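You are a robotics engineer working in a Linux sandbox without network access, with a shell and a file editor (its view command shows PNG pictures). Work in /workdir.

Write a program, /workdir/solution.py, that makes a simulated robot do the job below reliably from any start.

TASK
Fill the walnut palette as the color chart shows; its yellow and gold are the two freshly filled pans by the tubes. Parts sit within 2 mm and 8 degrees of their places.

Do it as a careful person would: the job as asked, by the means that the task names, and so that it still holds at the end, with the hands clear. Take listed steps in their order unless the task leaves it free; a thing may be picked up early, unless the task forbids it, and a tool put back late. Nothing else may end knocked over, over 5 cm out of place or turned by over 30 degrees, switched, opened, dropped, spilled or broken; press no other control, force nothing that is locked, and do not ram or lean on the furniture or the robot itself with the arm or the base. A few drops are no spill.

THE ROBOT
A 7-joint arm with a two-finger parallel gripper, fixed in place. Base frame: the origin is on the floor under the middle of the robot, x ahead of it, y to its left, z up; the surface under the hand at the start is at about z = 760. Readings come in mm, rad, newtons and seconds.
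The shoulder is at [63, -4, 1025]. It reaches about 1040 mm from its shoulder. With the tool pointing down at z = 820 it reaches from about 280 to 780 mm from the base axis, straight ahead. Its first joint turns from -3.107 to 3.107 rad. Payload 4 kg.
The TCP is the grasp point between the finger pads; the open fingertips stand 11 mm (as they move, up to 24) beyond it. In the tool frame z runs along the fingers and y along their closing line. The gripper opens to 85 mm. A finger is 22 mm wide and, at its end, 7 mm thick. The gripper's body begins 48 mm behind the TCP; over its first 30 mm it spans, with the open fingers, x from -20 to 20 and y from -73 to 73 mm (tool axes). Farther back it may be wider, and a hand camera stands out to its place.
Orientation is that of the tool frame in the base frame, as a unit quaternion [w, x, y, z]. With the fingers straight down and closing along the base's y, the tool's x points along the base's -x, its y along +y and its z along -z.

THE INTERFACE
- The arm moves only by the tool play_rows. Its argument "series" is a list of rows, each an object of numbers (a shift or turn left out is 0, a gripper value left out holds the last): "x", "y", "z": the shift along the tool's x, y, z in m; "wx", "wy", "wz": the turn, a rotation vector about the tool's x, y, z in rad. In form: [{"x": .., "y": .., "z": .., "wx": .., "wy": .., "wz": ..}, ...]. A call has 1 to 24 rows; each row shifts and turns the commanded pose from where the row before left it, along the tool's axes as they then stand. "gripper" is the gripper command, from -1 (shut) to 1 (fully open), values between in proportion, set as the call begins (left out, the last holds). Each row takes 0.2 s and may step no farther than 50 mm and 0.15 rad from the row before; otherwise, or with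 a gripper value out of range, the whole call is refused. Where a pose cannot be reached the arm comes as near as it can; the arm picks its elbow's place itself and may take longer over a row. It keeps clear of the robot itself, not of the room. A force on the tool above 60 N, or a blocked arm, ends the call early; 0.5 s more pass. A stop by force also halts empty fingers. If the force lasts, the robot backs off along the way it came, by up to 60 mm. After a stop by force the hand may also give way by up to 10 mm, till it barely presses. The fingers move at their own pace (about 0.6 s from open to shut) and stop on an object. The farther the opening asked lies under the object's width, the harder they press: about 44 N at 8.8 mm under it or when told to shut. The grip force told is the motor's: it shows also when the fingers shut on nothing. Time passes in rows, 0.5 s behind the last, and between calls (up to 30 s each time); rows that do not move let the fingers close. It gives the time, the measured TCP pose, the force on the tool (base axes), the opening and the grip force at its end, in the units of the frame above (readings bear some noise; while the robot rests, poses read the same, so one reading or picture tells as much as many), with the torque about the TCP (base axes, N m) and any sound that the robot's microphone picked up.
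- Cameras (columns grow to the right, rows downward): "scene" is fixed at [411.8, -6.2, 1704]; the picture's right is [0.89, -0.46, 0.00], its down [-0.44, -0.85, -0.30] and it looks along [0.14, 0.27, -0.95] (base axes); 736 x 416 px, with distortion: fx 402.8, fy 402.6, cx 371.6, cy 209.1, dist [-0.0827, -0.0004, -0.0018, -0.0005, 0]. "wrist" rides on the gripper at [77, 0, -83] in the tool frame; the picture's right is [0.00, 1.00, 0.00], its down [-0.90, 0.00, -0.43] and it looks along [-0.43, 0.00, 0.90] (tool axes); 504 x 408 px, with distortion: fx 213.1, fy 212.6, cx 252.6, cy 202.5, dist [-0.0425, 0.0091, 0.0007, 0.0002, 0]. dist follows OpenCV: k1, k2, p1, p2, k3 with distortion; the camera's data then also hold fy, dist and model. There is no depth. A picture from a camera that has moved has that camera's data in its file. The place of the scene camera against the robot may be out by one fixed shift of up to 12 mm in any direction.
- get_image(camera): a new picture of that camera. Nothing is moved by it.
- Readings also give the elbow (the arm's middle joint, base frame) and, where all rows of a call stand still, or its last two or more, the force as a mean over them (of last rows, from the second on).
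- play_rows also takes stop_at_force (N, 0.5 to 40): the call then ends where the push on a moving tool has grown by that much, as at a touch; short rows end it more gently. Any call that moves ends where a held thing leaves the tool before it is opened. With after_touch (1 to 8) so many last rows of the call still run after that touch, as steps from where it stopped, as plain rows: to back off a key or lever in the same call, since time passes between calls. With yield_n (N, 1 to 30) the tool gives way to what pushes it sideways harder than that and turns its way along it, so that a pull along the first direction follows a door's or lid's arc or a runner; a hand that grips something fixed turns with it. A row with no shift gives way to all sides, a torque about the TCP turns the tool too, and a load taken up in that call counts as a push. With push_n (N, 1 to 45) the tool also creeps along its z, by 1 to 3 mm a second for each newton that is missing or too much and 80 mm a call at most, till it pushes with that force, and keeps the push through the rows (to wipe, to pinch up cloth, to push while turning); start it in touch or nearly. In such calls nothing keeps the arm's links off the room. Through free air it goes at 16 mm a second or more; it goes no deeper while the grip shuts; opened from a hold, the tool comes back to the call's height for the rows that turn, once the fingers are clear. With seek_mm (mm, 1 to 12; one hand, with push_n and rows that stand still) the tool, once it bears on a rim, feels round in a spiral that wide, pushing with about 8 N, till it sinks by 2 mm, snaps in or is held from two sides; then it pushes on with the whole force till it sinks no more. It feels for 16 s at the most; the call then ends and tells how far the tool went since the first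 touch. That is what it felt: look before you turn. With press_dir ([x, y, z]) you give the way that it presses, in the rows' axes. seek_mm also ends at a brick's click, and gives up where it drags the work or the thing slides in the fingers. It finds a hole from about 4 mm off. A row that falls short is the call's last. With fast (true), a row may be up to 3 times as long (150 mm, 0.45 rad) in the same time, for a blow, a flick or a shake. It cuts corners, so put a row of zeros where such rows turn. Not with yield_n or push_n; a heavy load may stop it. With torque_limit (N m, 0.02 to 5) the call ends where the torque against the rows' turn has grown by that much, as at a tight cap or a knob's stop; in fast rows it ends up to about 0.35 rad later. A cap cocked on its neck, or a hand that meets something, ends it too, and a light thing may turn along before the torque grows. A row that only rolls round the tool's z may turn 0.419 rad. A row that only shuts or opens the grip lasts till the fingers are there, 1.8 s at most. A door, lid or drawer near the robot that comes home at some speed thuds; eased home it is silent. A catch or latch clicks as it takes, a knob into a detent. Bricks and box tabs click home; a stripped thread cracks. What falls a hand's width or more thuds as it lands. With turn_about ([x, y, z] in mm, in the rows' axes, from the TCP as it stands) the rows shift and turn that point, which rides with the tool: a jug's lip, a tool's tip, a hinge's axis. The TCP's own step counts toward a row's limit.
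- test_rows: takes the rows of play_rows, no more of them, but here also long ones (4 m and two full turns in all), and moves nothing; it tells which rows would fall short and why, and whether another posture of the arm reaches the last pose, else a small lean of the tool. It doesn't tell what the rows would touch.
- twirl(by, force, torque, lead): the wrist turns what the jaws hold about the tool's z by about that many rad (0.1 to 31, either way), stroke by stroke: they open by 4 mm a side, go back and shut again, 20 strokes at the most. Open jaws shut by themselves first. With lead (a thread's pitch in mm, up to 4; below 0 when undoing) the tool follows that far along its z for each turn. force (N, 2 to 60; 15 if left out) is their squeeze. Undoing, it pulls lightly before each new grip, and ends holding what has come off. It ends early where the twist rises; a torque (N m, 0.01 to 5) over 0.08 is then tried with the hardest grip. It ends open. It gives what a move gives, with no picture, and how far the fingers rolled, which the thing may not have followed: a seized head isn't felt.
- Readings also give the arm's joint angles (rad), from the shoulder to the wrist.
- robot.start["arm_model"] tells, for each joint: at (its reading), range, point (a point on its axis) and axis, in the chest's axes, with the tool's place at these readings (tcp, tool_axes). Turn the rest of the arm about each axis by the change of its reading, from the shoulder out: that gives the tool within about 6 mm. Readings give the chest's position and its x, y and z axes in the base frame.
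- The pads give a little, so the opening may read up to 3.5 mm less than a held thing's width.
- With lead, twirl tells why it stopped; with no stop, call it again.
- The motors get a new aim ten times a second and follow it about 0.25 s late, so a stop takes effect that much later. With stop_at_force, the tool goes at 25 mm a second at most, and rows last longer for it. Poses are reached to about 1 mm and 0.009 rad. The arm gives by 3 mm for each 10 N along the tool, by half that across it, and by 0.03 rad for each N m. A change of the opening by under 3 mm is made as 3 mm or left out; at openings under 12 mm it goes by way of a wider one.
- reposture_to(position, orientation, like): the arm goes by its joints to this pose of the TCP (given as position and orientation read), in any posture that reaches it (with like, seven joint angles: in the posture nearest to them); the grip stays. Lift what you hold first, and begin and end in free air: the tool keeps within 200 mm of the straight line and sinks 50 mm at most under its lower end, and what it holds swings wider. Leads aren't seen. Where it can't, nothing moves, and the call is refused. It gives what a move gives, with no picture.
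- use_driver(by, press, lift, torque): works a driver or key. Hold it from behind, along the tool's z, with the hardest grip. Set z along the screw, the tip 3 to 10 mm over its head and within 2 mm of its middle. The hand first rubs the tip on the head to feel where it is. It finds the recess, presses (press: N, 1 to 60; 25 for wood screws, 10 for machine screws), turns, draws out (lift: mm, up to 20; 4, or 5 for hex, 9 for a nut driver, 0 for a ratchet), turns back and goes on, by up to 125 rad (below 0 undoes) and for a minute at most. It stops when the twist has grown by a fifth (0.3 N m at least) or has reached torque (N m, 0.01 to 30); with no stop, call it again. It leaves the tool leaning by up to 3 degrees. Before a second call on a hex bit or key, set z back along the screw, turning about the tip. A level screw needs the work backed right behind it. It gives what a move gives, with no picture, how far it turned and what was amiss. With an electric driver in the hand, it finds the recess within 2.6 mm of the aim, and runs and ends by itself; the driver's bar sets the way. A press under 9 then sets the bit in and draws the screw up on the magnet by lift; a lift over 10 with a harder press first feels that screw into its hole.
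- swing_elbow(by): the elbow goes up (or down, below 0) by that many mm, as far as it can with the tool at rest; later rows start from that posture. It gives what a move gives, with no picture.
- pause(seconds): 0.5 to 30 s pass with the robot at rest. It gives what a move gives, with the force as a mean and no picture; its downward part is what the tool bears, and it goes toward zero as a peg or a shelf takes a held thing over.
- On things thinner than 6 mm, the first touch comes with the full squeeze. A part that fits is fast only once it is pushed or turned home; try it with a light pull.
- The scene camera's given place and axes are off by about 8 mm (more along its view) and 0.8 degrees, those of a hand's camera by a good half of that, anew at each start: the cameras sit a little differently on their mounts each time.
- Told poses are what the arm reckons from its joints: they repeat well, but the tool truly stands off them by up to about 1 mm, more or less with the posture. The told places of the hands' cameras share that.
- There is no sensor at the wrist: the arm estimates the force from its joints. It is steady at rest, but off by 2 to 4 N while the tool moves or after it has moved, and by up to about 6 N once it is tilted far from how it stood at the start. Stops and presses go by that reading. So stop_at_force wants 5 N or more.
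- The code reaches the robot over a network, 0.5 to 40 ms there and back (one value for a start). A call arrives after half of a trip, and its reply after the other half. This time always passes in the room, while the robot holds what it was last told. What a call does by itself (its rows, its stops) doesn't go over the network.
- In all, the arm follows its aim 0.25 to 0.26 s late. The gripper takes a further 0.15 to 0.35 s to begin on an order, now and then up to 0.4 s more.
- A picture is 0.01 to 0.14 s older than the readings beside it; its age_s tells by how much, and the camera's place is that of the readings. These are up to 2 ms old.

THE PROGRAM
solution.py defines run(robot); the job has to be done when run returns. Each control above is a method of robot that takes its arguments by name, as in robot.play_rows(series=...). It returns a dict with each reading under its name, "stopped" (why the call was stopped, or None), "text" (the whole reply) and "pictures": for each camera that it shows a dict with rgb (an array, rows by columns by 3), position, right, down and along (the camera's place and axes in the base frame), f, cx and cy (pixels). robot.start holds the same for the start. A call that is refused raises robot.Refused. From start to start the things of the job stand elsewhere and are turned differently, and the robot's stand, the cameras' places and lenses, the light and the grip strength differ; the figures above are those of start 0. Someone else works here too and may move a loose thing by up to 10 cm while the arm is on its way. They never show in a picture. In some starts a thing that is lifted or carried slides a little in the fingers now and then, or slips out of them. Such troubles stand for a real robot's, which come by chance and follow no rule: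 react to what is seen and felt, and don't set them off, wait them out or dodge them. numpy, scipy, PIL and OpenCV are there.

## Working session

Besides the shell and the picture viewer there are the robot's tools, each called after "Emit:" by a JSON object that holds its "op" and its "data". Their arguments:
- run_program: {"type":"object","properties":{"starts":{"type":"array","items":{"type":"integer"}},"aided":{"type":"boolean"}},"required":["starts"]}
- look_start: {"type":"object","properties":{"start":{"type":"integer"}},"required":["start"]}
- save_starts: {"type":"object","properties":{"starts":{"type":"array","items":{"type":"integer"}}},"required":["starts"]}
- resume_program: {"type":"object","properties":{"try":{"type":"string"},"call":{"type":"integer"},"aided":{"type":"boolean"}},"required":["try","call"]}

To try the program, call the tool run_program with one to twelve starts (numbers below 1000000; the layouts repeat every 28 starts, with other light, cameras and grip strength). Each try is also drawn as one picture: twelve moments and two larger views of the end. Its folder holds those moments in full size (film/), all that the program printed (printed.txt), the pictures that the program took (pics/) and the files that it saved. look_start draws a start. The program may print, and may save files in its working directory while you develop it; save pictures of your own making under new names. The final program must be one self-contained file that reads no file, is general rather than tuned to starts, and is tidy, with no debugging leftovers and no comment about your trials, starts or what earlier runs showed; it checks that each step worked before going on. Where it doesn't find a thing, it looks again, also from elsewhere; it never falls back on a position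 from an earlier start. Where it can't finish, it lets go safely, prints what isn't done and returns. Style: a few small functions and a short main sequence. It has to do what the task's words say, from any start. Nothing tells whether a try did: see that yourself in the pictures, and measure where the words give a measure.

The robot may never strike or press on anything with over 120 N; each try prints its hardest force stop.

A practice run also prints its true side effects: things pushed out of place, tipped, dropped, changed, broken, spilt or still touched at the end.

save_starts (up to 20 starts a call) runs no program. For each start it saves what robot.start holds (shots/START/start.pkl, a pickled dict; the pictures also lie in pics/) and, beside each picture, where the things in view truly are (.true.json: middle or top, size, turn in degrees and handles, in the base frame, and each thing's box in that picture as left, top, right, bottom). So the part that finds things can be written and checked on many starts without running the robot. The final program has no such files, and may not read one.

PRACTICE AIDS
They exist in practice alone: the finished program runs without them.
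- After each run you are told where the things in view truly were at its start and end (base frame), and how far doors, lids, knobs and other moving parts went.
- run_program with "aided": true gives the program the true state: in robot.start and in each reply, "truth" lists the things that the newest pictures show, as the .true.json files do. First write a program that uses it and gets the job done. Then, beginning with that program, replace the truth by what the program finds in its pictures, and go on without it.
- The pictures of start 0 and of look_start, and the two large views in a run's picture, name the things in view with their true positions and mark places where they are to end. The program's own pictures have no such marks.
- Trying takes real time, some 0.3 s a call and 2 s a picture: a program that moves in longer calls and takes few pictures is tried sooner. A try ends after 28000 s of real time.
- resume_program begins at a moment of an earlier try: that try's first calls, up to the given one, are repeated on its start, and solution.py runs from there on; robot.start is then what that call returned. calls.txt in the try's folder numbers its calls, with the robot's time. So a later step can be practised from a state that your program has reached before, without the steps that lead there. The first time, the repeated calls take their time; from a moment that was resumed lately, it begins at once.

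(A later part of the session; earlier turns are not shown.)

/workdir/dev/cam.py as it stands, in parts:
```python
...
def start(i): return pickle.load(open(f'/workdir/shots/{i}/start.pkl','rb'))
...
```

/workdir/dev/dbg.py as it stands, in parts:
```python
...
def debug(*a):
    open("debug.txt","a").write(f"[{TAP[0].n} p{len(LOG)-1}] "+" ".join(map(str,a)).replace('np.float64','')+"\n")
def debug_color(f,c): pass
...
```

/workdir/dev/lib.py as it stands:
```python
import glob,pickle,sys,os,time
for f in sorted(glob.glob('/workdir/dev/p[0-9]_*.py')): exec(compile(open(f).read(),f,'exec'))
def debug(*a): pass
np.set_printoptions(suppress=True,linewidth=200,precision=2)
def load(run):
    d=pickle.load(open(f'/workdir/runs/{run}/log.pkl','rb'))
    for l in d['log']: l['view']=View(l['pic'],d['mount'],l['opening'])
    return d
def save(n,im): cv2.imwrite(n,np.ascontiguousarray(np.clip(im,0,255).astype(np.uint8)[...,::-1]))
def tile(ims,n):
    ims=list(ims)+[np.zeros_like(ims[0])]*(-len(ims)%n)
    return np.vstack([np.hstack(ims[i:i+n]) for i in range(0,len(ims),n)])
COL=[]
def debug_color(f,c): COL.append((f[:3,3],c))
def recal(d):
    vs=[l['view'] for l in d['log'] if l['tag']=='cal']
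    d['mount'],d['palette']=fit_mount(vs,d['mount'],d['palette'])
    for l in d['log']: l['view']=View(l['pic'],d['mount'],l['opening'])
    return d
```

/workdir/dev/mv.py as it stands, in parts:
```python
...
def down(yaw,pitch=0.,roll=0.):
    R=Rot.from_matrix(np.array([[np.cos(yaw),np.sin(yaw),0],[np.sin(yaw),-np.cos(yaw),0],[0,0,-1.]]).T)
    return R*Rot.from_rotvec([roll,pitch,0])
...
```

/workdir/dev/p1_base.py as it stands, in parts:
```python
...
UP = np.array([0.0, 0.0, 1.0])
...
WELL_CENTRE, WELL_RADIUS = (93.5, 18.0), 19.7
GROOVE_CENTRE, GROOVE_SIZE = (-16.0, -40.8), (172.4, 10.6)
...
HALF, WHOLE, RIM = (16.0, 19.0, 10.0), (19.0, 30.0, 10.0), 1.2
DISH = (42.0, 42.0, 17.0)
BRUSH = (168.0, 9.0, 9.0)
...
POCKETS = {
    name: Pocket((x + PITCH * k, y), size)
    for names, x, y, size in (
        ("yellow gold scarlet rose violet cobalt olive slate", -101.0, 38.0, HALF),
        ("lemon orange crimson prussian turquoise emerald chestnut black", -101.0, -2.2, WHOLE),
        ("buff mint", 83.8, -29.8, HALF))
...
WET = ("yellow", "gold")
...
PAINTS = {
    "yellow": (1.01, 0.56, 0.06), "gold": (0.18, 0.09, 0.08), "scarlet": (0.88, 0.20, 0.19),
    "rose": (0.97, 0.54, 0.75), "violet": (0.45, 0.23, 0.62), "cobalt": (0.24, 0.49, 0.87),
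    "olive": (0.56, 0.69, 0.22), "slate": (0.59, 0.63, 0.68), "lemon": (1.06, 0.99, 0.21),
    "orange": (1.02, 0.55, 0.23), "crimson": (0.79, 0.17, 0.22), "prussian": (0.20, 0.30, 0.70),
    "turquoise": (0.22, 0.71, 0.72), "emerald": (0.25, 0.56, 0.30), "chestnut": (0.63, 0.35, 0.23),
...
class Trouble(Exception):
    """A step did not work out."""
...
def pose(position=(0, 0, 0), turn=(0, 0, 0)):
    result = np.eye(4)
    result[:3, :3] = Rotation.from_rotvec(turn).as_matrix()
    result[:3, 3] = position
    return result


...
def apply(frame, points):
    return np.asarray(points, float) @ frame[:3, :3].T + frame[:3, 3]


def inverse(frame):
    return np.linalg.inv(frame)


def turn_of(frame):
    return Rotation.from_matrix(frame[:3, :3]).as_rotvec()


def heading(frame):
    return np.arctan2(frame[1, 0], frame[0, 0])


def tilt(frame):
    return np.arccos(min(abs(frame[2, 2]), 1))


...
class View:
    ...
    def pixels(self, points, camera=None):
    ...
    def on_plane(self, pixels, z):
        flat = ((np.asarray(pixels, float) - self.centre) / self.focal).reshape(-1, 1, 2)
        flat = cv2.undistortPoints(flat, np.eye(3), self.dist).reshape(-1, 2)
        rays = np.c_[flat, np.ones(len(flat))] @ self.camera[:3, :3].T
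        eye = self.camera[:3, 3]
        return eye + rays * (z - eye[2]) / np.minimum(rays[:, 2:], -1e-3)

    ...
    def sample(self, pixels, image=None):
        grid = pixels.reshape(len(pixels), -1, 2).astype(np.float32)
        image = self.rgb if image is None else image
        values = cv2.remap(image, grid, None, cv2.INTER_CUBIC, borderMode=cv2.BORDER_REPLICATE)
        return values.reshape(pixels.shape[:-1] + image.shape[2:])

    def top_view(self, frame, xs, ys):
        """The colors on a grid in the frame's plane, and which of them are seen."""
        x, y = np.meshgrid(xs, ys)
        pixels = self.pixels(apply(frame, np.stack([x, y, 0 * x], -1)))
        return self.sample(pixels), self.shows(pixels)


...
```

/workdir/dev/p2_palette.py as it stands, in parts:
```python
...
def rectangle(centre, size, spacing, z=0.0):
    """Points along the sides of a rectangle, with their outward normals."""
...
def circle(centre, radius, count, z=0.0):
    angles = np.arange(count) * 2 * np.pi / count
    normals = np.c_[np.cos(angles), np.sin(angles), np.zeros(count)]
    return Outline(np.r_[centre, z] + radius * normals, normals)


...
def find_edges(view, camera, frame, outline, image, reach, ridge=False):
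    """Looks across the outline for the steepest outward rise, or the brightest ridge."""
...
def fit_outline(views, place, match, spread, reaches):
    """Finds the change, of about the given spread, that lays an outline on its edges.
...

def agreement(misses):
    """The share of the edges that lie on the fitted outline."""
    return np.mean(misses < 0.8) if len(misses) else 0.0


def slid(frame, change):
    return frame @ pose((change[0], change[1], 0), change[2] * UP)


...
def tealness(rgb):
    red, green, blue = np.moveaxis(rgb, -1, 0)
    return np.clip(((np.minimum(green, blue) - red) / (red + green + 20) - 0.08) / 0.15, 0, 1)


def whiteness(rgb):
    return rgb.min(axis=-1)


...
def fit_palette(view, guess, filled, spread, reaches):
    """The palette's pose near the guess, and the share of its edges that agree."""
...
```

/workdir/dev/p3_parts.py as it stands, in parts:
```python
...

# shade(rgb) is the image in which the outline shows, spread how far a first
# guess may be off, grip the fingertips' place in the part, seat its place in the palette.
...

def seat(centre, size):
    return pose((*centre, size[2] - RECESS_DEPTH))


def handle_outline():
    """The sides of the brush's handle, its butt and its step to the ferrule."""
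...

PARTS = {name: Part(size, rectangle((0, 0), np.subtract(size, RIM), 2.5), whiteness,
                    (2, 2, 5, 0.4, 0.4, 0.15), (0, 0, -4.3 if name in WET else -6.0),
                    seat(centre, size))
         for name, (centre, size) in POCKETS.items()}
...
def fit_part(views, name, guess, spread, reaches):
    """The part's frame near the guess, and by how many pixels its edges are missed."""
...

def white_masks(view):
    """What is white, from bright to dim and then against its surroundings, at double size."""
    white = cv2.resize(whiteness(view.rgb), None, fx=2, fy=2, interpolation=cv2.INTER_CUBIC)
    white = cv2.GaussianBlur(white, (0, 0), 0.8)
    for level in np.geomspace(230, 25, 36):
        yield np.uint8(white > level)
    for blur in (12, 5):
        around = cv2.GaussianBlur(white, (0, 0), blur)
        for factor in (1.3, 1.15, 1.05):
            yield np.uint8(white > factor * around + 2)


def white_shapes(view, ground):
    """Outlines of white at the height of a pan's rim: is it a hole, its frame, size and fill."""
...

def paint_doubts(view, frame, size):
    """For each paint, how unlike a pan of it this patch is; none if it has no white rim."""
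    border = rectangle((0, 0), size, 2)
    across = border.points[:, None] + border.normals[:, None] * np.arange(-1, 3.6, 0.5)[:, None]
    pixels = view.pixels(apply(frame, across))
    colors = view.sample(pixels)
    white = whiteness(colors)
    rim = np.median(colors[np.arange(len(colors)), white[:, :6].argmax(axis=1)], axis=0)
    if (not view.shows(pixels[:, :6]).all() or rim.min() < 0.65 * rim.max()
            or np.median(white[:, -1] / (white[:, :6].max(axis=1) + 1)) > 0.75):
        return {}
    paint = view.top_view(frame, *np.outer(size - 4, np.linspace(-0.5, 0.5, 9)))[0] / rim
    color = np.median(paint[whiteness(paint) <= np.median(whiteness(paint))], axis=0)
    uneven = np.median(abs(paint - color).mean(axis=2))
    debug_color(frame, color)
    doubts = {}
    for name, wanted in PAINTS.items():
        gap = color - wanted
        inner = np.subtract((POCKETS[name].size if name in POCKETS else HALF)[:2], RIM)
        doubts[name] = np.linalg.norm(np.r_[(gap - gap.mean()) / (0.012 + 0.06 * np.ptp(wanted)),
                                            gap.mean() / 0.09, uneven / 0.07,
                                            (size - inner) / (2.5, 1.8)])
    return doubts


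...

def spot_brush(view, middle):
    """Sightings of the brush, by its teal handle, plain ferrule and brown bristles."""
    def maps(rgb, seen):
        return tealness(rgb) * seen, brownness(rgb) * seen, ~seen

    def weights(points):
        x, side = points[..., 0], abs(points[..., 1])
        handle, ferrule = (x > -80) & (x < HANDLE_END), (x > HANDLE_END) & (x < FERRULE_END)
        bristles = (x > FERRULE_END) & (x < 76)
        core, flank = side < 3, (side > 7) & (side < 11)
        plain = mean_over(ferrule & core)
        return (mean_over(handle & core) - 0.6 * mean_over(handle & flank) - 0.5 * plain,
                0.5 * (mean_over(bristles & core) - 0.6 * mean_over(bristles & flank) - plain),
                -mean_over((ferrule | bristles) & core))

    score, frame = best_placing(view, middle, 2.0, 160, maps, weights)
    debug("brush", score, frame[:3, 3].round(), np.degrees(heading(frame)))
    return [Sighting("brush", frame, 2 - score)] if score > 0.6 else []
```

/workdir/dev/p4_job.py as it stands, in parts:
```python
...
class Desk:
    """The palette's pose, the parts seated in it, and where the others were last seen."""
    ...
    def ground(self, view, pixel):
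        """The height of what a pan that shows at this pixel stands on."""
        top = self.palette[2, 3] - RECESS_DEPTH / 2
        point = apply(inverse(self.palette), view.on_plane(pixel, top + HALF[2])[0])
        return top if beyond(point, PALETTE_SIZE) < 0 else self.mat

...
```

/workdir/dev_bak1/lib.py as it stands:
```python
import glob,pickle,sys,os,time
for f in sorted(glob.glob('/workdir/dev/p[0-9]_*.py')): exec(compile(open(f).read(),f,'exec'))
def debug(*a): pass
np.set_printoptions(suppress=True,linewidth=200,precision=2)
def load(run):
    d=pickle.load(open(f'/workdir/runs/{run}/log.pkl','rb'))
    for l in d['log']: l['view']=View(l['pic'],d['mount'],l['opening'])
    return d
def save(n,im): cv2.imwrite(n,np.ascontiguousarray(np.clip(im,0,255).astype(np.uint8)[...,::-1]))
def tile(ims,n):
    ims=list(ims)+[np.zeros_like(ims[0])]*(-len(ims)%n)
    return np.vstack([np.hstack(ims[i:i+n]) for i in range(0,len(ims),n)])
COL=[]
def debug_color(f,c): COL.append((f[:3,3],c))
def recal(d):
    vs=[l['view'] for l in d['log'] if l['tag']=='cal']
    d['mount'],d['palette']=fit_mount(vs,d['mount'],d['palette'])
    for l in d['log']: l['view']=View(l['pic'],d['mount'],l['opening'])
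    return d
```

View /tmp/a.png

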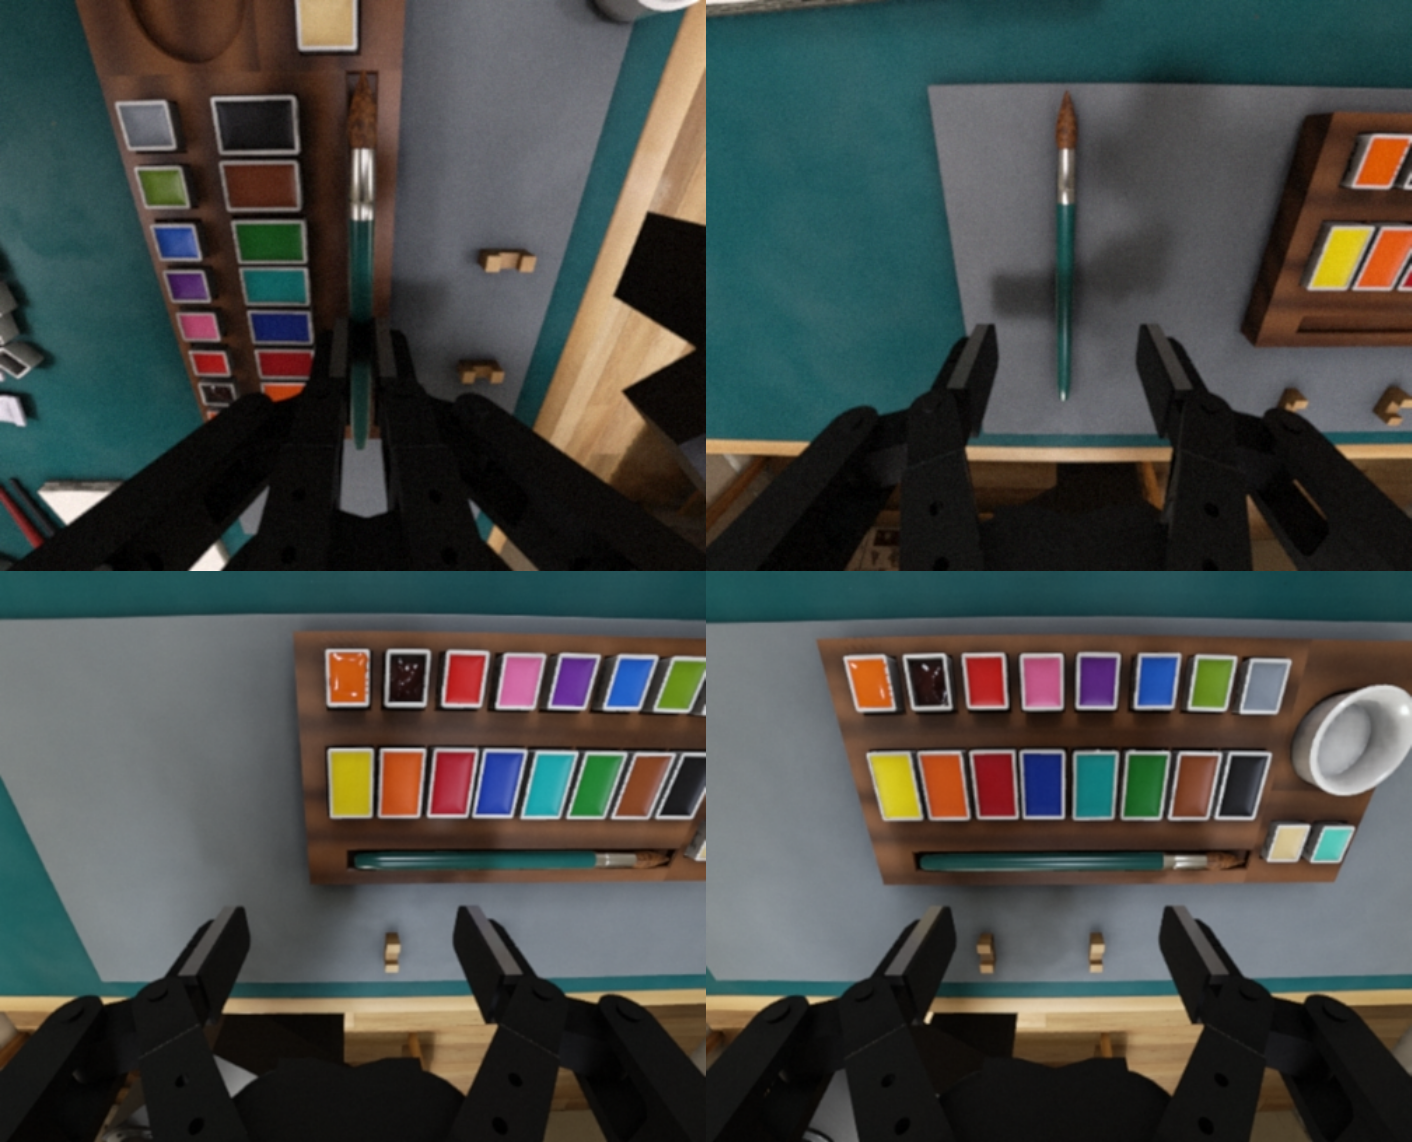

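```bash
cd /workdir/dev; sed -n '/sight prussian ((/,/insert turquoise/p' ../runs/014_start25/debug.txt | grep -v 'brush [01]' | head -40 | cut -c1-130; cat > /tmp/s7.py <<'E'
exec(open('/workdir/dev/lib.py').read())
d=load('014_start25')
for c in d['calls']:
    for rng,k in ((range(376,385),'prus'),(range(439,448),'turq')):
        if c[0] in rng: print(c[0],np.round(c[1]),round(c[3],1),round(c[4]),(c[6] or '')[:30],[(t['centre'],t['yaw'],t['tilt']) for t in c[7] or [] if t['name'][:4]==k])
ims=[d['log'][i]['view'].rgb for i in (93,94,119,120)]
save('/tmp/a.png',tile([cv2.resize(i,None,fx=1.4,fy=1.4) for i in ims],2))
E
python3 /tmp/s7.py
```

```text
[371 p91] sight prussian ((3.0), array([ 0., -0.]))
[373 p92] measure prussian [250.1 392.8 776.3] 1.3 1.0 72
[373 p92] grip prussian 0.0 [ 2. -0. -6.] True 4
[378 p92] held [-1.7 -0.2 -5.7] 30.0
[380 p92]   !! play_rows stopped in row 8: the held thing left the tool; the commanded pose is now the measured one
[380 p92] TROUBLE prussian a move fell short (stopped in row 8: the held thing left the tool; the commanded pose is now the measur
[386 p93] follow [449.7 238.9] -44.89 0.9
[388 p94] sight prussian None
[390 p95] follow [449.8 238.8] -44.9 0.92
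[412 p106] follow [449.8 238.6] -44.92 0.89
[434 p117] sight turquoise ((1.9), array([ 0., -1.]))
[436 p118] measure turquoise [515.4 -29.3 777.1] 1.6 1.0 72
[436 p118] grip turquoise 4.7 [ 0.  0. -6.] False 15
[441 p118] held [-0.4 -0.8 -5.5] 18.9
[443 p118]   !! play_rows stopped in row 6: the held thing left the tool; the commanded pose is now the measured one
[443 p118] TROUBLE turquoise a move fell short (stopped in row 6: the held thing left the tool; the commanded pose is now the meas
[449 p119] follow [449.6 238.7] -44.94 0.91
[451 p120] sight turquoise ((1.1), array([ -2., -26.]))
[453 p121] sight turquoise ((1.3), array([0., 0.]))
[455 p122] measure turquoise [518.7  20.3 776.9] 2.7 1.0 72
[455 p122] grip turquoise 3.1 [-0.  0. -6.] True 1
[460 p122] held [ 0.2  0.5 -6.3] 30.0
[463 p123] follow [449.6 237.9] -44.99 0.71
[463 p123] drift turquoise -0.32 1.0 14 true [[0.5, -0.2, -0.4, 0]]
[466 p123] insert turquoise [-0.1 -0.2] [ 0.3 -0.3 -0.1] 1.4 [-1.  1.  4.]
376 [248. 394. 804.] 37.2 0  [([250.0, 392.0, 771.0], 38.0, 0)]
377 [249. 394. 794.] 37.2 0  [([250.0, 392.0, 771.0], 38.0, 0)]
378 [249. 394. 794.] 30.0 24  [([250.0, 392.0, 771.0], 38.0, 0)]
379 [249. 394. 826.] 30.0 24  [([250.0, 392.0, 803.0], 39.0, 0)]
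380 [302. 354. 826.] 20.1 0 stopped in row 8: the held thi [([287.0, 348.0, 775.0], -4.0, 87)]
381 [302. 354. 825.] 20.1 0  [([287.0, 348.0, 775.0], -4.0, 87)]
382 [302. 354. 825.] 23.1 0  [([287.0, 348.0, 775.0], -4.0, 87)]
383 [302. 354. 825.] 27.3 0  [([287.0, 348.0, 775.0], -4.0, 87)]
384 [302. 354. 826.] 27.3 0  [([287.0, 348.0, 775.0], -4.0, 87)]
439 [516. -30. 803.] 26.4 0  [([515.0, -30.0, 771.0], -102.0, 0)]
440 [516. -30. 794.] 26.4 0  [([515.0, -30.0, 771.0], -102.0, 0)]
441 [516. -30. 794.] 18.9 25  [([516.0, -30.0, 771.0], -102.0, 2)]
442 [515. -29. 826.] 18.9 26  [([515.0, -29.0, 803.0], -102.0, 2)]
443 [520.  46. 832.] 8.7 0 stopped in row 6: the held thi [([518.0, 20.0, 771.0], -124.0, 0)]
444 [520.  46. 832.] 8.7 0  [([518.0, 20.0, 771.0], -124.0, 0)]
445 [520.  46. 832.] 11.7 0  [([518.0, 20.0, 771.0], -124.0, 0)]
446 [520.  46. 832.] 15.6 0  [([518.0, 20.0, 771.0], -124.0, 0)]
447 [520.  46. 826.] 15.6 0  [([518.0, 20.0, 771.0], -124.0, 0)]
```

View /tmp/a.png

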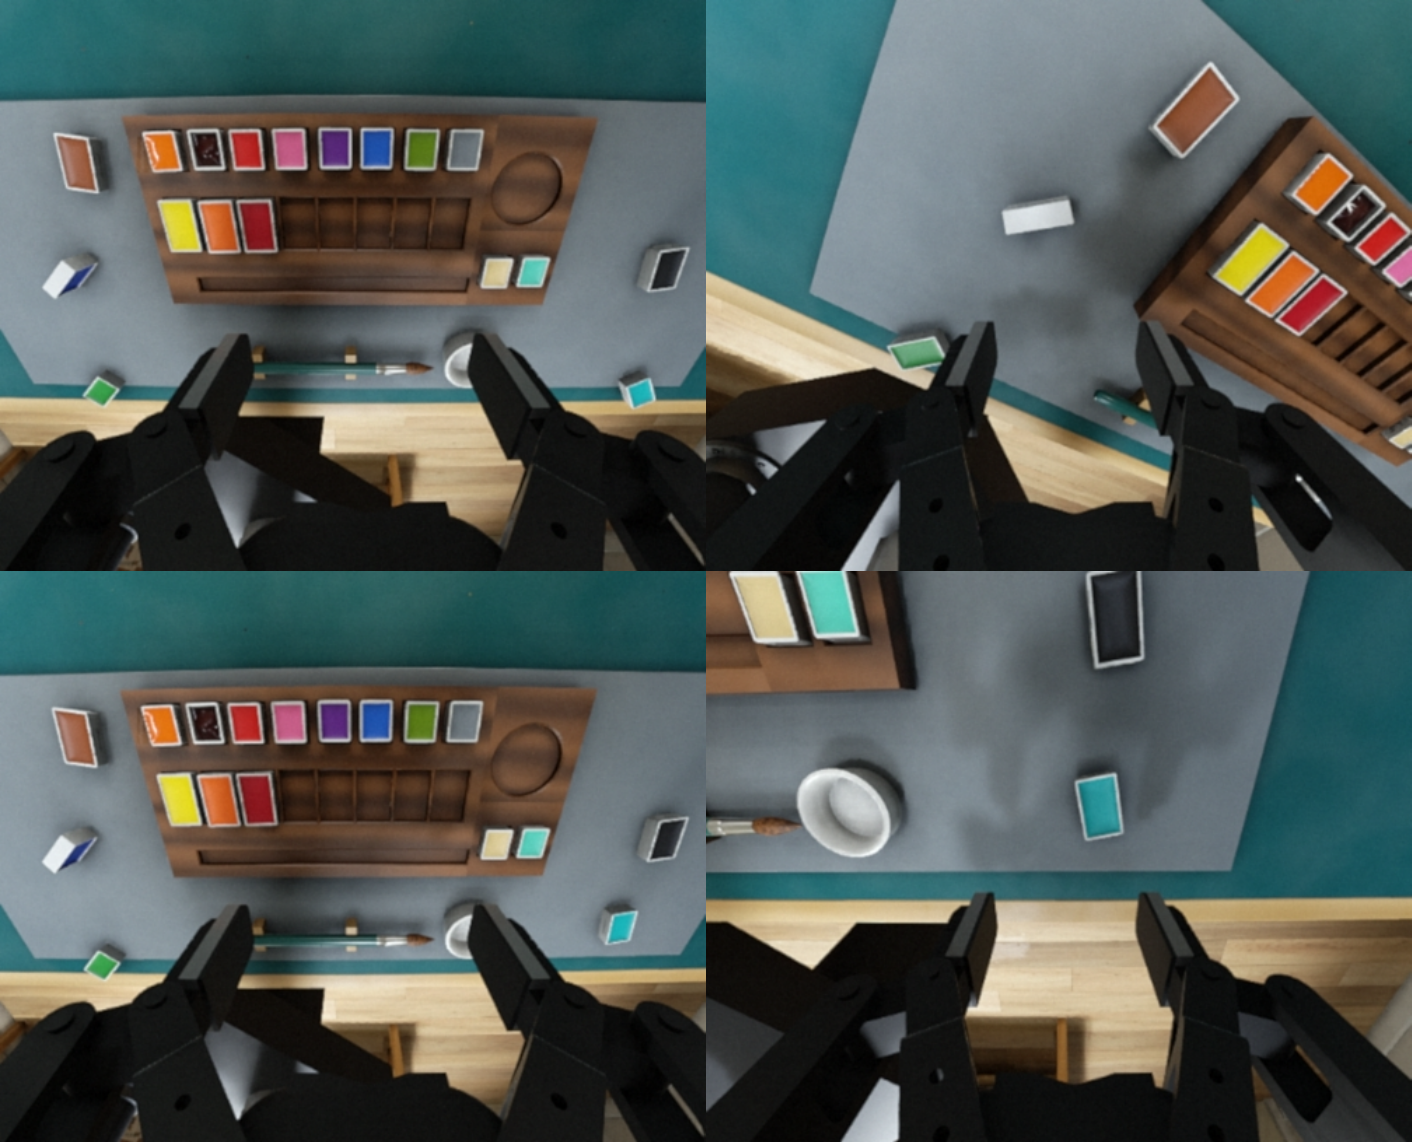

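```bash
cd /workdir/dev; cat > /tmp/s8.py <<'E'
exec(open('/workdir/dev/lib.py').read())
import re
rng=np.random.default_rng(0)
good=[];good2=[];bad=[]
for s in (0,17,21,29,24):
    d=load(f'014_start{s}'); filled={}
    for line in open(f'/workdir/runs/014_start{s}/debug.txt'):
        w=line.split(); 
        if w[2]=='seated' and w[3] not in filled: filled[w[3]]=PARTS[w[3]].seat
        if w[2]=='follow':
            i=int(w[1][1:-1]); v=d['log'][i]['view']
            x=[float(t) for t in re.findall(r'-?\d+\.?\d*',line.split('follow')[1])]
            pal=pose((x[0],x[1],d['palette'][2,3]),np.radians(x[2])*UP)
            if v.opening<11:
                print(s,i,x[3],[round(fit_palette(v,pal,f,1.5,(2.9,1.5,1))[1],2) for f in (filled,dict(filled,brush=0))])
            if rng.random()<0.25 and v.opening<45:
                a=rng.uniform(0,6.28);r=rng.uniform(5,60)
                bad.append(fit_palette(v,slid(pal,(r*np.cos(a),r*np.sin(a),rng.normal()*0.05*(rng.random()<.5))),filled,1.5,(2.9,1.5,1))[1])
            if x[3]<0.71: good.append((s,i,round(v.opening),x[3]))
print(np.sort(bad).round(2)); print(good)
E
python3 /tmp/s8.py | sed 's/np.float64//g'
cat > /tmp/s9.py <<'E'
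exec(open('/workdir/dev/lib.py').read())
import re
shades={'rg':lambda rgb: rgb[...,0]-rgb[...,1],'clip':lambda rgb: np.minimum(rgb[...,0]-rgb[...,1],0),
 'teal':lambda rgb: -tealness(rgb),'ratio':lambda rgb: np.minimum(rgb[...,0]-rgb[...,1],0)/(rgb[...,1]+15)}
for s in (0,21,24,20):
    d=load(f'014_start{s}'); pal=d['palette']; n=0
    for line in open(f'/workdir/runs/014_start{s}/debug.txt'):
        w=line.split()
        if w[2]=='measure' and w[3]=='brush':
            n+=1
            if n>5: break
            i=int(w[1][1:-1]); vs=[d['log'][k]['view'] for k in (i-1,i)]
            x=[float(t) for t in re.findall(r'-?\d+\.?\d*',line.split('brush')[1])]
            sp=spot_brush(vs[0],pose((x[0],x[1],777)))
            yaw=heading(vs[0].hand)
            if np.cos(yaw-heading(pal))<-0.5 or (s==0 and n>1 and np.cos(yaw-0.78)<0): yaw+=np.pi
            g=pose((x[0],x[1],777 if x[2]<785 else 786),yaw*UP)
            out=[]
            for k,f in shades.items():
                PARTS['brush']=PARTS['brush']._replace(shade=f)
                fr,m=fit_part(vs,'brush',g,PARTS['brush'].spread,(5,4,2.5,1.5,1.5))
                out.append(f"{k} {apply(inverse(pal),fr[:3,3]).round(1)} {np.degrees(tilt(fr)):.1f} {np.mean(m<.8):.2f} {np.mean(m<1.4):.2f}")
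            print(s,i,' | '.join(out))
E
python3 /tmp/s9.py
```

```text
0 96 0.58 [(0.68), (0.78)]
0 149 0.58 [(0.71), (0.82)]
17 99 0.76 [(0.84), (0.91)]
21 103 0.82 [(0.76), (0.82)]
29 116 0.6 [(0.75), (0.87)]
29 121 0.63 [(0.8), (0.84)]
24 101 0.73 [(0.62), (0.8)]
[0.3  0.31 0.36 0.37 0.37 0.38 0.39 0.39 0.41 0.41 0.41 0.42 0.43 0.43 0.45 0.46 0.47 0.47 0.51 0.57 0.57 0.57 0.62 0.7 ]
[(0, 30, 19, 0.69), (0, 52, 19, 0.67), (0, 96, 9, 0.58), (0, 149, 8, 0.58), (29, 33, 19, 0.66), (29, 116, 9, 0.6), (29, 121, 9, 0.63), (29, 122, 85, 0.64)]
0 95 rg [ -24.2 -112.1    0.4] 0.2 0.94 0.98 | clip [ -24.4 -112.1    0.7] 0.1 0.81 0.97 | teal [ -24.8 -112.2    0.5] 1.2 0.58 0.75 | ratio [ -24.5 -112.1    0.5] 0.6 0.70 0.94
0 100 rg [-222.6  -21.2   -7.1] 0.0 0.53 0.97 | clip [-222.6  -21.3   -7. ] 0.3 0.48 0.95 | teal [-222.4  -21.7   -8.4] 3.8 0.72 0.89 | ratio [-222.4  -21.4   -8.4] 3.3 0.77 0.98
0 114 rg [-222.7  -21.2   -7. ] 0.3 0.55 0.91 | clip [-222.6  -21.3   -7.2] 0.2 0.56 0.91 | teal [-222.7  -21.7   -9.2] 3.7 0.78 0.95 | ratio [-222.6  -21.4   -8.6] 3.0 0.69 0.98
0 117 rg [195.7  77.3  32.1] 11.6 0.42 0.53 | clip [194.6  76.   23.9] 16.0 0.48 0.56 | teal [181.1  68.7 -10.7] 4.5 0.45 0.75 | ratio [190.7  76.8  19.8] 15.7 0.55 0.66
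0 120 rg [  49.5 -136.1   -0.5] 4.2 0.48 0.70 | clip [  46.  -134.8   -4. ] 4.3 0.53 0.72 | teal [  36.5 -145.3  -21.6] 6.0 0.27 0.39 | ratio [  47.1 -134.5   -8. ] 1.0 0.59 0.80
21 102 rg [ -25.1 -112.7    0.2] 0.2 1.00 1.00 | clip [ -25.2 -112.8   -0. ] 0.2 0.94 1.00 | teal [ -25.6 -112.9    0. ] 0.8 0.70 0.91 | ratio [ -25.2 -112.8    0.3] 0.4 0.84 0.95
21 106 rg [-14.9 -41.8   5.6] 0.2 0.81 1.00 | clip [-15.  -41.7   5. ] 0.2 1.00 1.00 | teal [-15.4 -41.9   5. ] 1.2 0.81 1.00 | ratio [-15.1 -41.7   5.5] 0.2 0.81 1.00
21 127 rg [165.1  73.2   5.6] 6.9 0.38 0.52 | clip [165.   74.    3.3] 8.3 0.66 0.84 | teal [156.   63.7 -33.8] 6.6 0.41 0.78 | ratio [162.9  72.3  -7.2] 4.7 0.59 0.84
21 130 rg [-33.   75.2   8.4] 8.7 0.35 0.55 | clip [-33.8  80.6 -20.3] 9.3 0.42 0.60 | teal [-31.5  70.8 -42.5] 24.5 0.23 0.55 | ratio [-31.   73.5 -22.6] 4.3 0.53 0.66
21 133 rg [143.3 162.1   1.1] 2.8 0.52 0.67 | clip [142.7 164.3  -2.2] 3.9 0.44 0.66 | teal [129.2 161.7 -15. ] 6.7 0.45 0.67 | ratio [138.6 164.7 -23. ] 9.8 0.50 0.72
24 100 rg [ -25.4 -112.7   -0.3] 0.1 0.94 1.00 | clip [ -25.5 -112.7   -0.4] 0.2 0.88 1.00 | teal [ -25.8 -112.8    0.1] 0.6 0.66 0.84 | ratio [ -25.6 -112.8   -0.1] 0.1 0.77 0.89
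24 104 rg [-16.  -41.2   5.4] 0.2 0.80 1.00 | clip [-16.1 -41.1   4.8] 0.2 1.00 1.00 | teal [-16.4 -41.2   4.8] 1.1 0.80 0.88 | ratio [-16.2 -41.1   4.8] 0.2 0.86 0.97
24 125 rg [-29.2  81.   -6.3] 4.1 0.58 0.78 | clip [-29.4  81.9  -7.1] 5.7 0.56 0.73 | teal [-40.2  68.1 -15.5] 9.6 0.45 0.77 | ratio [-29.3  79.7   5.7] 13.8 0.44 0.64
24 128 rg [186.5  73.5   2.4] 2.4 0.33 0.64 | clip [186.7  73.3   0.1] 5.8 0.36 0.67 | teal [184.4  67.5 -11.5] 0.2 0.44 0.66 | ratio [189.2  73.    4.6] 7.3 0.47 0.59
24 131 rg [-410.4 -134.8    7.5] 5.7 0.53 0.67 | clip [-410.1 -134.5    8.8] 2.7 0.47 0.55 | teal [-423.9 -139.2   -4.5] 4.8 0.21 0.21 | ratio [-412.2 -133.9   15. ] 13.9 0.38 0.64
20 102 rg [ -24.9 -112.4    0.5] 0.2 1.00 1.00 | clip [ -24.9 -112.4    0.2] 0.0 0.95 1.00 | teal [ -25.2 -112.5    0.3] 0.5 0.73 0.89 | ratio [ -24.9 -112.6    0.3] 0.3 0.77 0.97
```

```bash
cd /workdir/dev; python3 - <<'E'
import pickle,glob
f=sorted(glob.glob('/workdir/shots/*/start.pkl'))[0]
d=pickle.load(open(f,'rb'))
m=d['arm_model']
js=m['joints'] if isinstance(m,dict) and 'joints' in m else m
print([j['range'] for j in js])
E
python3 - <<'E'
s=open('/workdir/dev/p3_parts.py').read()
old=s[s.index('# shade(rgb) is'):s.index('def seat(')]
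new='''# shade(rgb) is the image in which the outline shows, sharp to so many pixels. spread
# is how far a first guess may be off, grip the fingertips' place in the part and
# seat the part's place in the palette.
Part = namedtuple("Part", "size outline shade sharp spread grip seat")
Sighting = namedtuple("Sighting", "name frame doubt")


'''
s=s.replace(old,new)
old=s[s.index('PARTS = {name'):s.index('def white_masks')]
new='''def darkness(rgb):
    return -whiteness(rgb)


# A wet pan is held high, so that it reaches the floor of its pocket before it is let go.
PARTS = {name: Part(size, rectangle((0, 0), np.subtract(size, RIM), 2.5), whiteness, 0.8,
                    (2, 2, 5, 0.4, 0.4, 0.15), (0, 0, -4.3 if name in WET else -6.0),
                    seat(centre, size))
         for name, (centre, size) in POCKETS.items()}
PARTS["brush"] = Part(BRUSH, handle_outline(), lambda rgb: np.minimum(rgb[..., 0] - rgb[..., 1], 0),
                      1.4, (4, 2, 5, 0.001, 0.05, 0.05), (-12, 0, -7.0), seat(GROOVE_CENTRE, BRUSH))
PARTS["dish"] = Part(DISH, circle((0, 0), DISH[0] / 2, 40), darkness, 1.0,
                     (2, 2, 5, 0.3, 0.3, 0.001), (0, 0, -11.0), seat(WELL_CENTRE, DISH))
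JOB = tuple(PARTS)

# A fallen pan shows as a white box. It lies with its paint toward its x, or down.
Fallen = namedtuple("Fallen", "pan posture")
PARTS.update({Fallen(pan, posture): Part(box, rectangle((0, 0), box, 2.5), darkness, 1.4,
                                         (2, 2, 5, 0.15, 0.15, 0.15), grip, None)
              for pan in (HALF, WHOLE)
              for posture, box, grip in (("side", (pan[2], pan[1], pan[0]), (4, 0, -7.0)),
                                         ("end", (pan[2], pan[0], pan[1]), (4, 0, -7.0)),
                                         ("face", pan, (3, 0, -4.0)))})
FALLEN = tuple(name for name in PARTS if name not in JOB)


def fit_part(views, name, guess, spread, reaches):
    """The part's frame near the guess, and by how much its edges are missed (1 is just a hit)."""
    part = PARTS[name]

    def place(change, view):
        return view.camera, guess @ pose(change[:3], change[3:])

    def match(view, camera, frame, reach):
        return find_edges(view, camera, frame, part.outline, part.shade(view.rgb), reach,
                          ridge=name in POCKETS)

    change, misses = fit_outline(views, place, match, spread, reaches)
    return place(change, views[0])[1], misses / part.sharp


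def measure(views, name, guess):
    """The part's frame from two views; a half pan may be guessed a quarter turn off."""
    turns = (0, np.pi / 2) if PARTS[name].size == HALF else (0,)
    fits = [fit_part(views, name, slid(guess, (0, 0, turn)), PARTS[name].spread,
                     (5, 4, 2.5, 1.5, 1.5 * PARTS[name].sharp)) for turn in turns]
    frame, misses = min(fits, key=lambda fit: np.minimum(fit[1], 1).sum() / (len(fit[1]) + 1e-9))
    debug("measure", name, frame[:3, 3].round(1), np.degrees(tilt(frame)).round(1), round(agreement(misses, 1), 2), len(misses))
    if agreement(misses, 1) < 0.75:
        raise Trouble("its outline is not clear")
    return frame


'''
s=s.replace(old,new)
old=s[s.index('def paint_doubts'):s.index('def spot_brush')]
new='''def rim_and_paint(view, frame, size):
    """Colors on lines outward across a patch's border, its rim's color, and its own against that."""
    border = rectangle((0, 0), size, 2)
    across = border.points[:, None] + border.normals[:, None] * np.arange(-1, 3.6, 0.5)[:, None]
    colors = view.sample(view.pixels(apply(frame, across)))
    rim = np.median(colors[np.arange(len(colors)), whiteness(colors)[:, :6].argmax(axis=1)], axis=0)
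    inside = view.top_view(frame, *np.outer(size - 4, np.linspace(-0.5, 0.5, 9)))[0]
    return colors, rim, inside / np.maximum(rim, 1)


def paint_doubts(view, frame, size):
    """For each paint, how unlike a pan of it this patch is; none if it has no white rim."""
    colors, rim, paint = rim_and_paint(view, frame, size)
    white = whiteness(colors)
    if (rim.min() < 0.65 * rim.max()
            or np.median(white[:, -1] / (white[:, :6].max(axis=1) + 1)) > 0.75):
        return {}
    color = np.median(paint[whiteness(paint) <= np.median(whiteness(paint))], axis=0)
    uneven = np.median(abs(paint - color).mean(axis=2))
    doubts = {}
    for name, wanted in PAINTS.items():
        gap = color - wanted
        inner = np.subtract((POCKETS[name].size if name in POCKETS else HALF)[:2], RIM)
        doubts[name] = np.linalg.norm(np.r_[(gap - gap.mean()) / (0.012 + 0.06 * np.ptp(wanted)),
                                            gap.mean() / 0.09, uneven / 0.07,
                                            (size - inner) / (2.5, 1.8)])
    return doubts


def solids(view, frame, size, fill):
    """The dish and the fallen pans that a white patch, found at a rim's height, may be."""
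    for name in ("dish",) if fill < np.pi / 4 + 0.06 else FALLEN:
        box = PARTS[name].size
        top = view.on_plane(view.pixels(frame[:3, 3]), frame[2, 3] - HALF[2] + box[2])[0]
        nearer = (view.camera[2, 3] - top[2]) / (view.camera[2, 3] - frame[2, 3])
        gap = abs(size * nearer - box[:2])
        if name == "dish" and gap.max() < 7:
            yield Sighting(name, pose(top), gap.sum())
        elif gap.max() < 2.5:
            _, rim, face = rim_and_paint(view, frame, size - 2)
            if rim.min() > 0.65 * rim.max() and np.median(whiteness(face)) > 0.85:
                yield Sighting(name, pose(top, turn_of(frame)), 5 + gap.sum())


def spot_parts(view, ground):
    """Sightings of the pans and the dish; ground(view, pixel) is the height they stand on."""
    sightings, taken = [], []
    for hole, frame, size, fill in white_shapes(view, ground):
        if hole and 8 < size[0] < 23 and 12 < size[1] < 36 and fill > 0.68:
            if all(np.linalg.norm(frame[:3, 3] - centre) > 5 for centre in taken):
                doubts = paint_doubts(view, frame, size)
                taken += [frame[:3, 3]] * bool(doubts)
                sightings += [Sighting(name, frame, doubt) for name, doubt in doubts.items()
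                              if doubt < min(5, min(doubts.values()) + 0.7)]
        elif not hole and fill > np.pi / 4 - 0.06:
            sightings += solids(view, frame, size, fill)
    return sightings


def paint_toward_x(view, name, fallen, frame):
    """The frame of a fallen pan, turned by what the view shows of one of its broad faces."""
    if apply(inverse(frame), view.camera[:3, 3])[0] < 0:
        frame = slid(frame, (0, 0, np.pi))
    if fallen.posture == "face":
        return frame
    thickness, length, height = PARTS[fallen].size
    face = frame @ pose((thickness / 2, 0, -height / 2), (0, np.pi / 2, 0))
    color = np.median(rim_and_paint(view, face, np.array([height, length]) - RIM)[2], axis=(0, 1))
    painted = np.linalg.norm(color - PAINTS[name]) < np.linalg.norm(color - 1)
    debug("face", color.round(2), painted)
    return frame if painted else slid(frame, (0, 0, np.pi))


'''
s=s.replace(old,new)
open('/workdir/dev/p3_parts.py','w').write(s)
s=open('/workdir/dev/p2_palette.py').read()
s=s.replace('''def agreement(misses):''','''def agreement(misses, limit=0.8):''').replace("np.mean(misses < 0.8)","np.mean(misses < limit)")
open('/workdir/dev/p2_palette.py','w').write(s)
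E
cat > /tmp/s10.py <<'E'
exec(open('/workdir/dev/lib.py').read())
d=load('014_start25'); pal=d['palette']
desk=Desk(None,pal)
for i in list(range(93,117)):
    v=d['log'][i]['view']
    s=[x for x in spot_parts(v,desk.ground) if x.name in FALLEN]
    best={}
    for x in s:
        k=(x.name.pan[0],x.name.posture,*(apply(inverse(pal),x.frame[:3,3])[:2]/10).round().astype(int).tolist())
        best[k]=min(best.get(k,99),round(float(x.doubt),1))
    print(i,best)
print(apply(inverse(pal),(287,348,775)))
E
python3 /tmp/s10.py
```

```text
93 {(19.0, 'side', -19, -4): 5.6}
94 {(19.0, 'end', -19, -4): 8.6, (19.0, 'side', -19, -4): 5.8}
95 {(19.0, 'side', -19, -4): 5.5}
96 {}
97 {}
98 {}
99 {}
100 {}
101 {(19.0, 'side', -19, -4): 5.8}
102 {}
103 {}
104 {(16.0, 'end', 29, 16): 8.5, (16.0, 'face', 27, 16): 6.4, (16.0, 'face', 29, 16): 6.8, (16.0, 'face', 24, 13): 5.5, (16.0, 'face', 31, 13): 7.1, (19.0, 'end', 30, 13): 9.5, (16.0, 'face', 22, 13): 5.8, (16.0, 'face', 27, 13): 6.1, (16.0, 'face', 29, 13): 6.7, (16.0, 'face', 9, -3): 6.7, (19.0, 'end', 27, 13): 9.5}
105 {(19.0, 'side', -19, -4): 5.3, (16.0, 'face', 8, -3): 5.2, (19.0, 'face', 5, 0): 8.0}
106 {(19.0, 'side', -19, -4): 5.5}
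107 {}
108 {}
109 {}
110 {}
111 {(19.0, 'side', -19, -4): 5.7}
112 {(19.0, 'side', -19, -4): 6.2}
113 {(19.0, 'side', -19, -4): 6.9, (19.0, 'side', -19, -3): 6.5}
114 {}
115 {(16.0, 'face', 27, 16): 8.0, (16.0, 'face', 25, 16): 7.0, (16.0, 'face', 29, 16): 7.7, (16.0, 'face', 22, 16): 6.8}
116 {(19.0, 'side', -19, -4): 5.3, (16.0, 'face', 8, -3): 8.1}
[-192.27  -37.52   -7.16]Traceback (most recent call last):
  File "<stdin>", line 6, in <module>
TypeError: string indices must be integers, not 'str'
```

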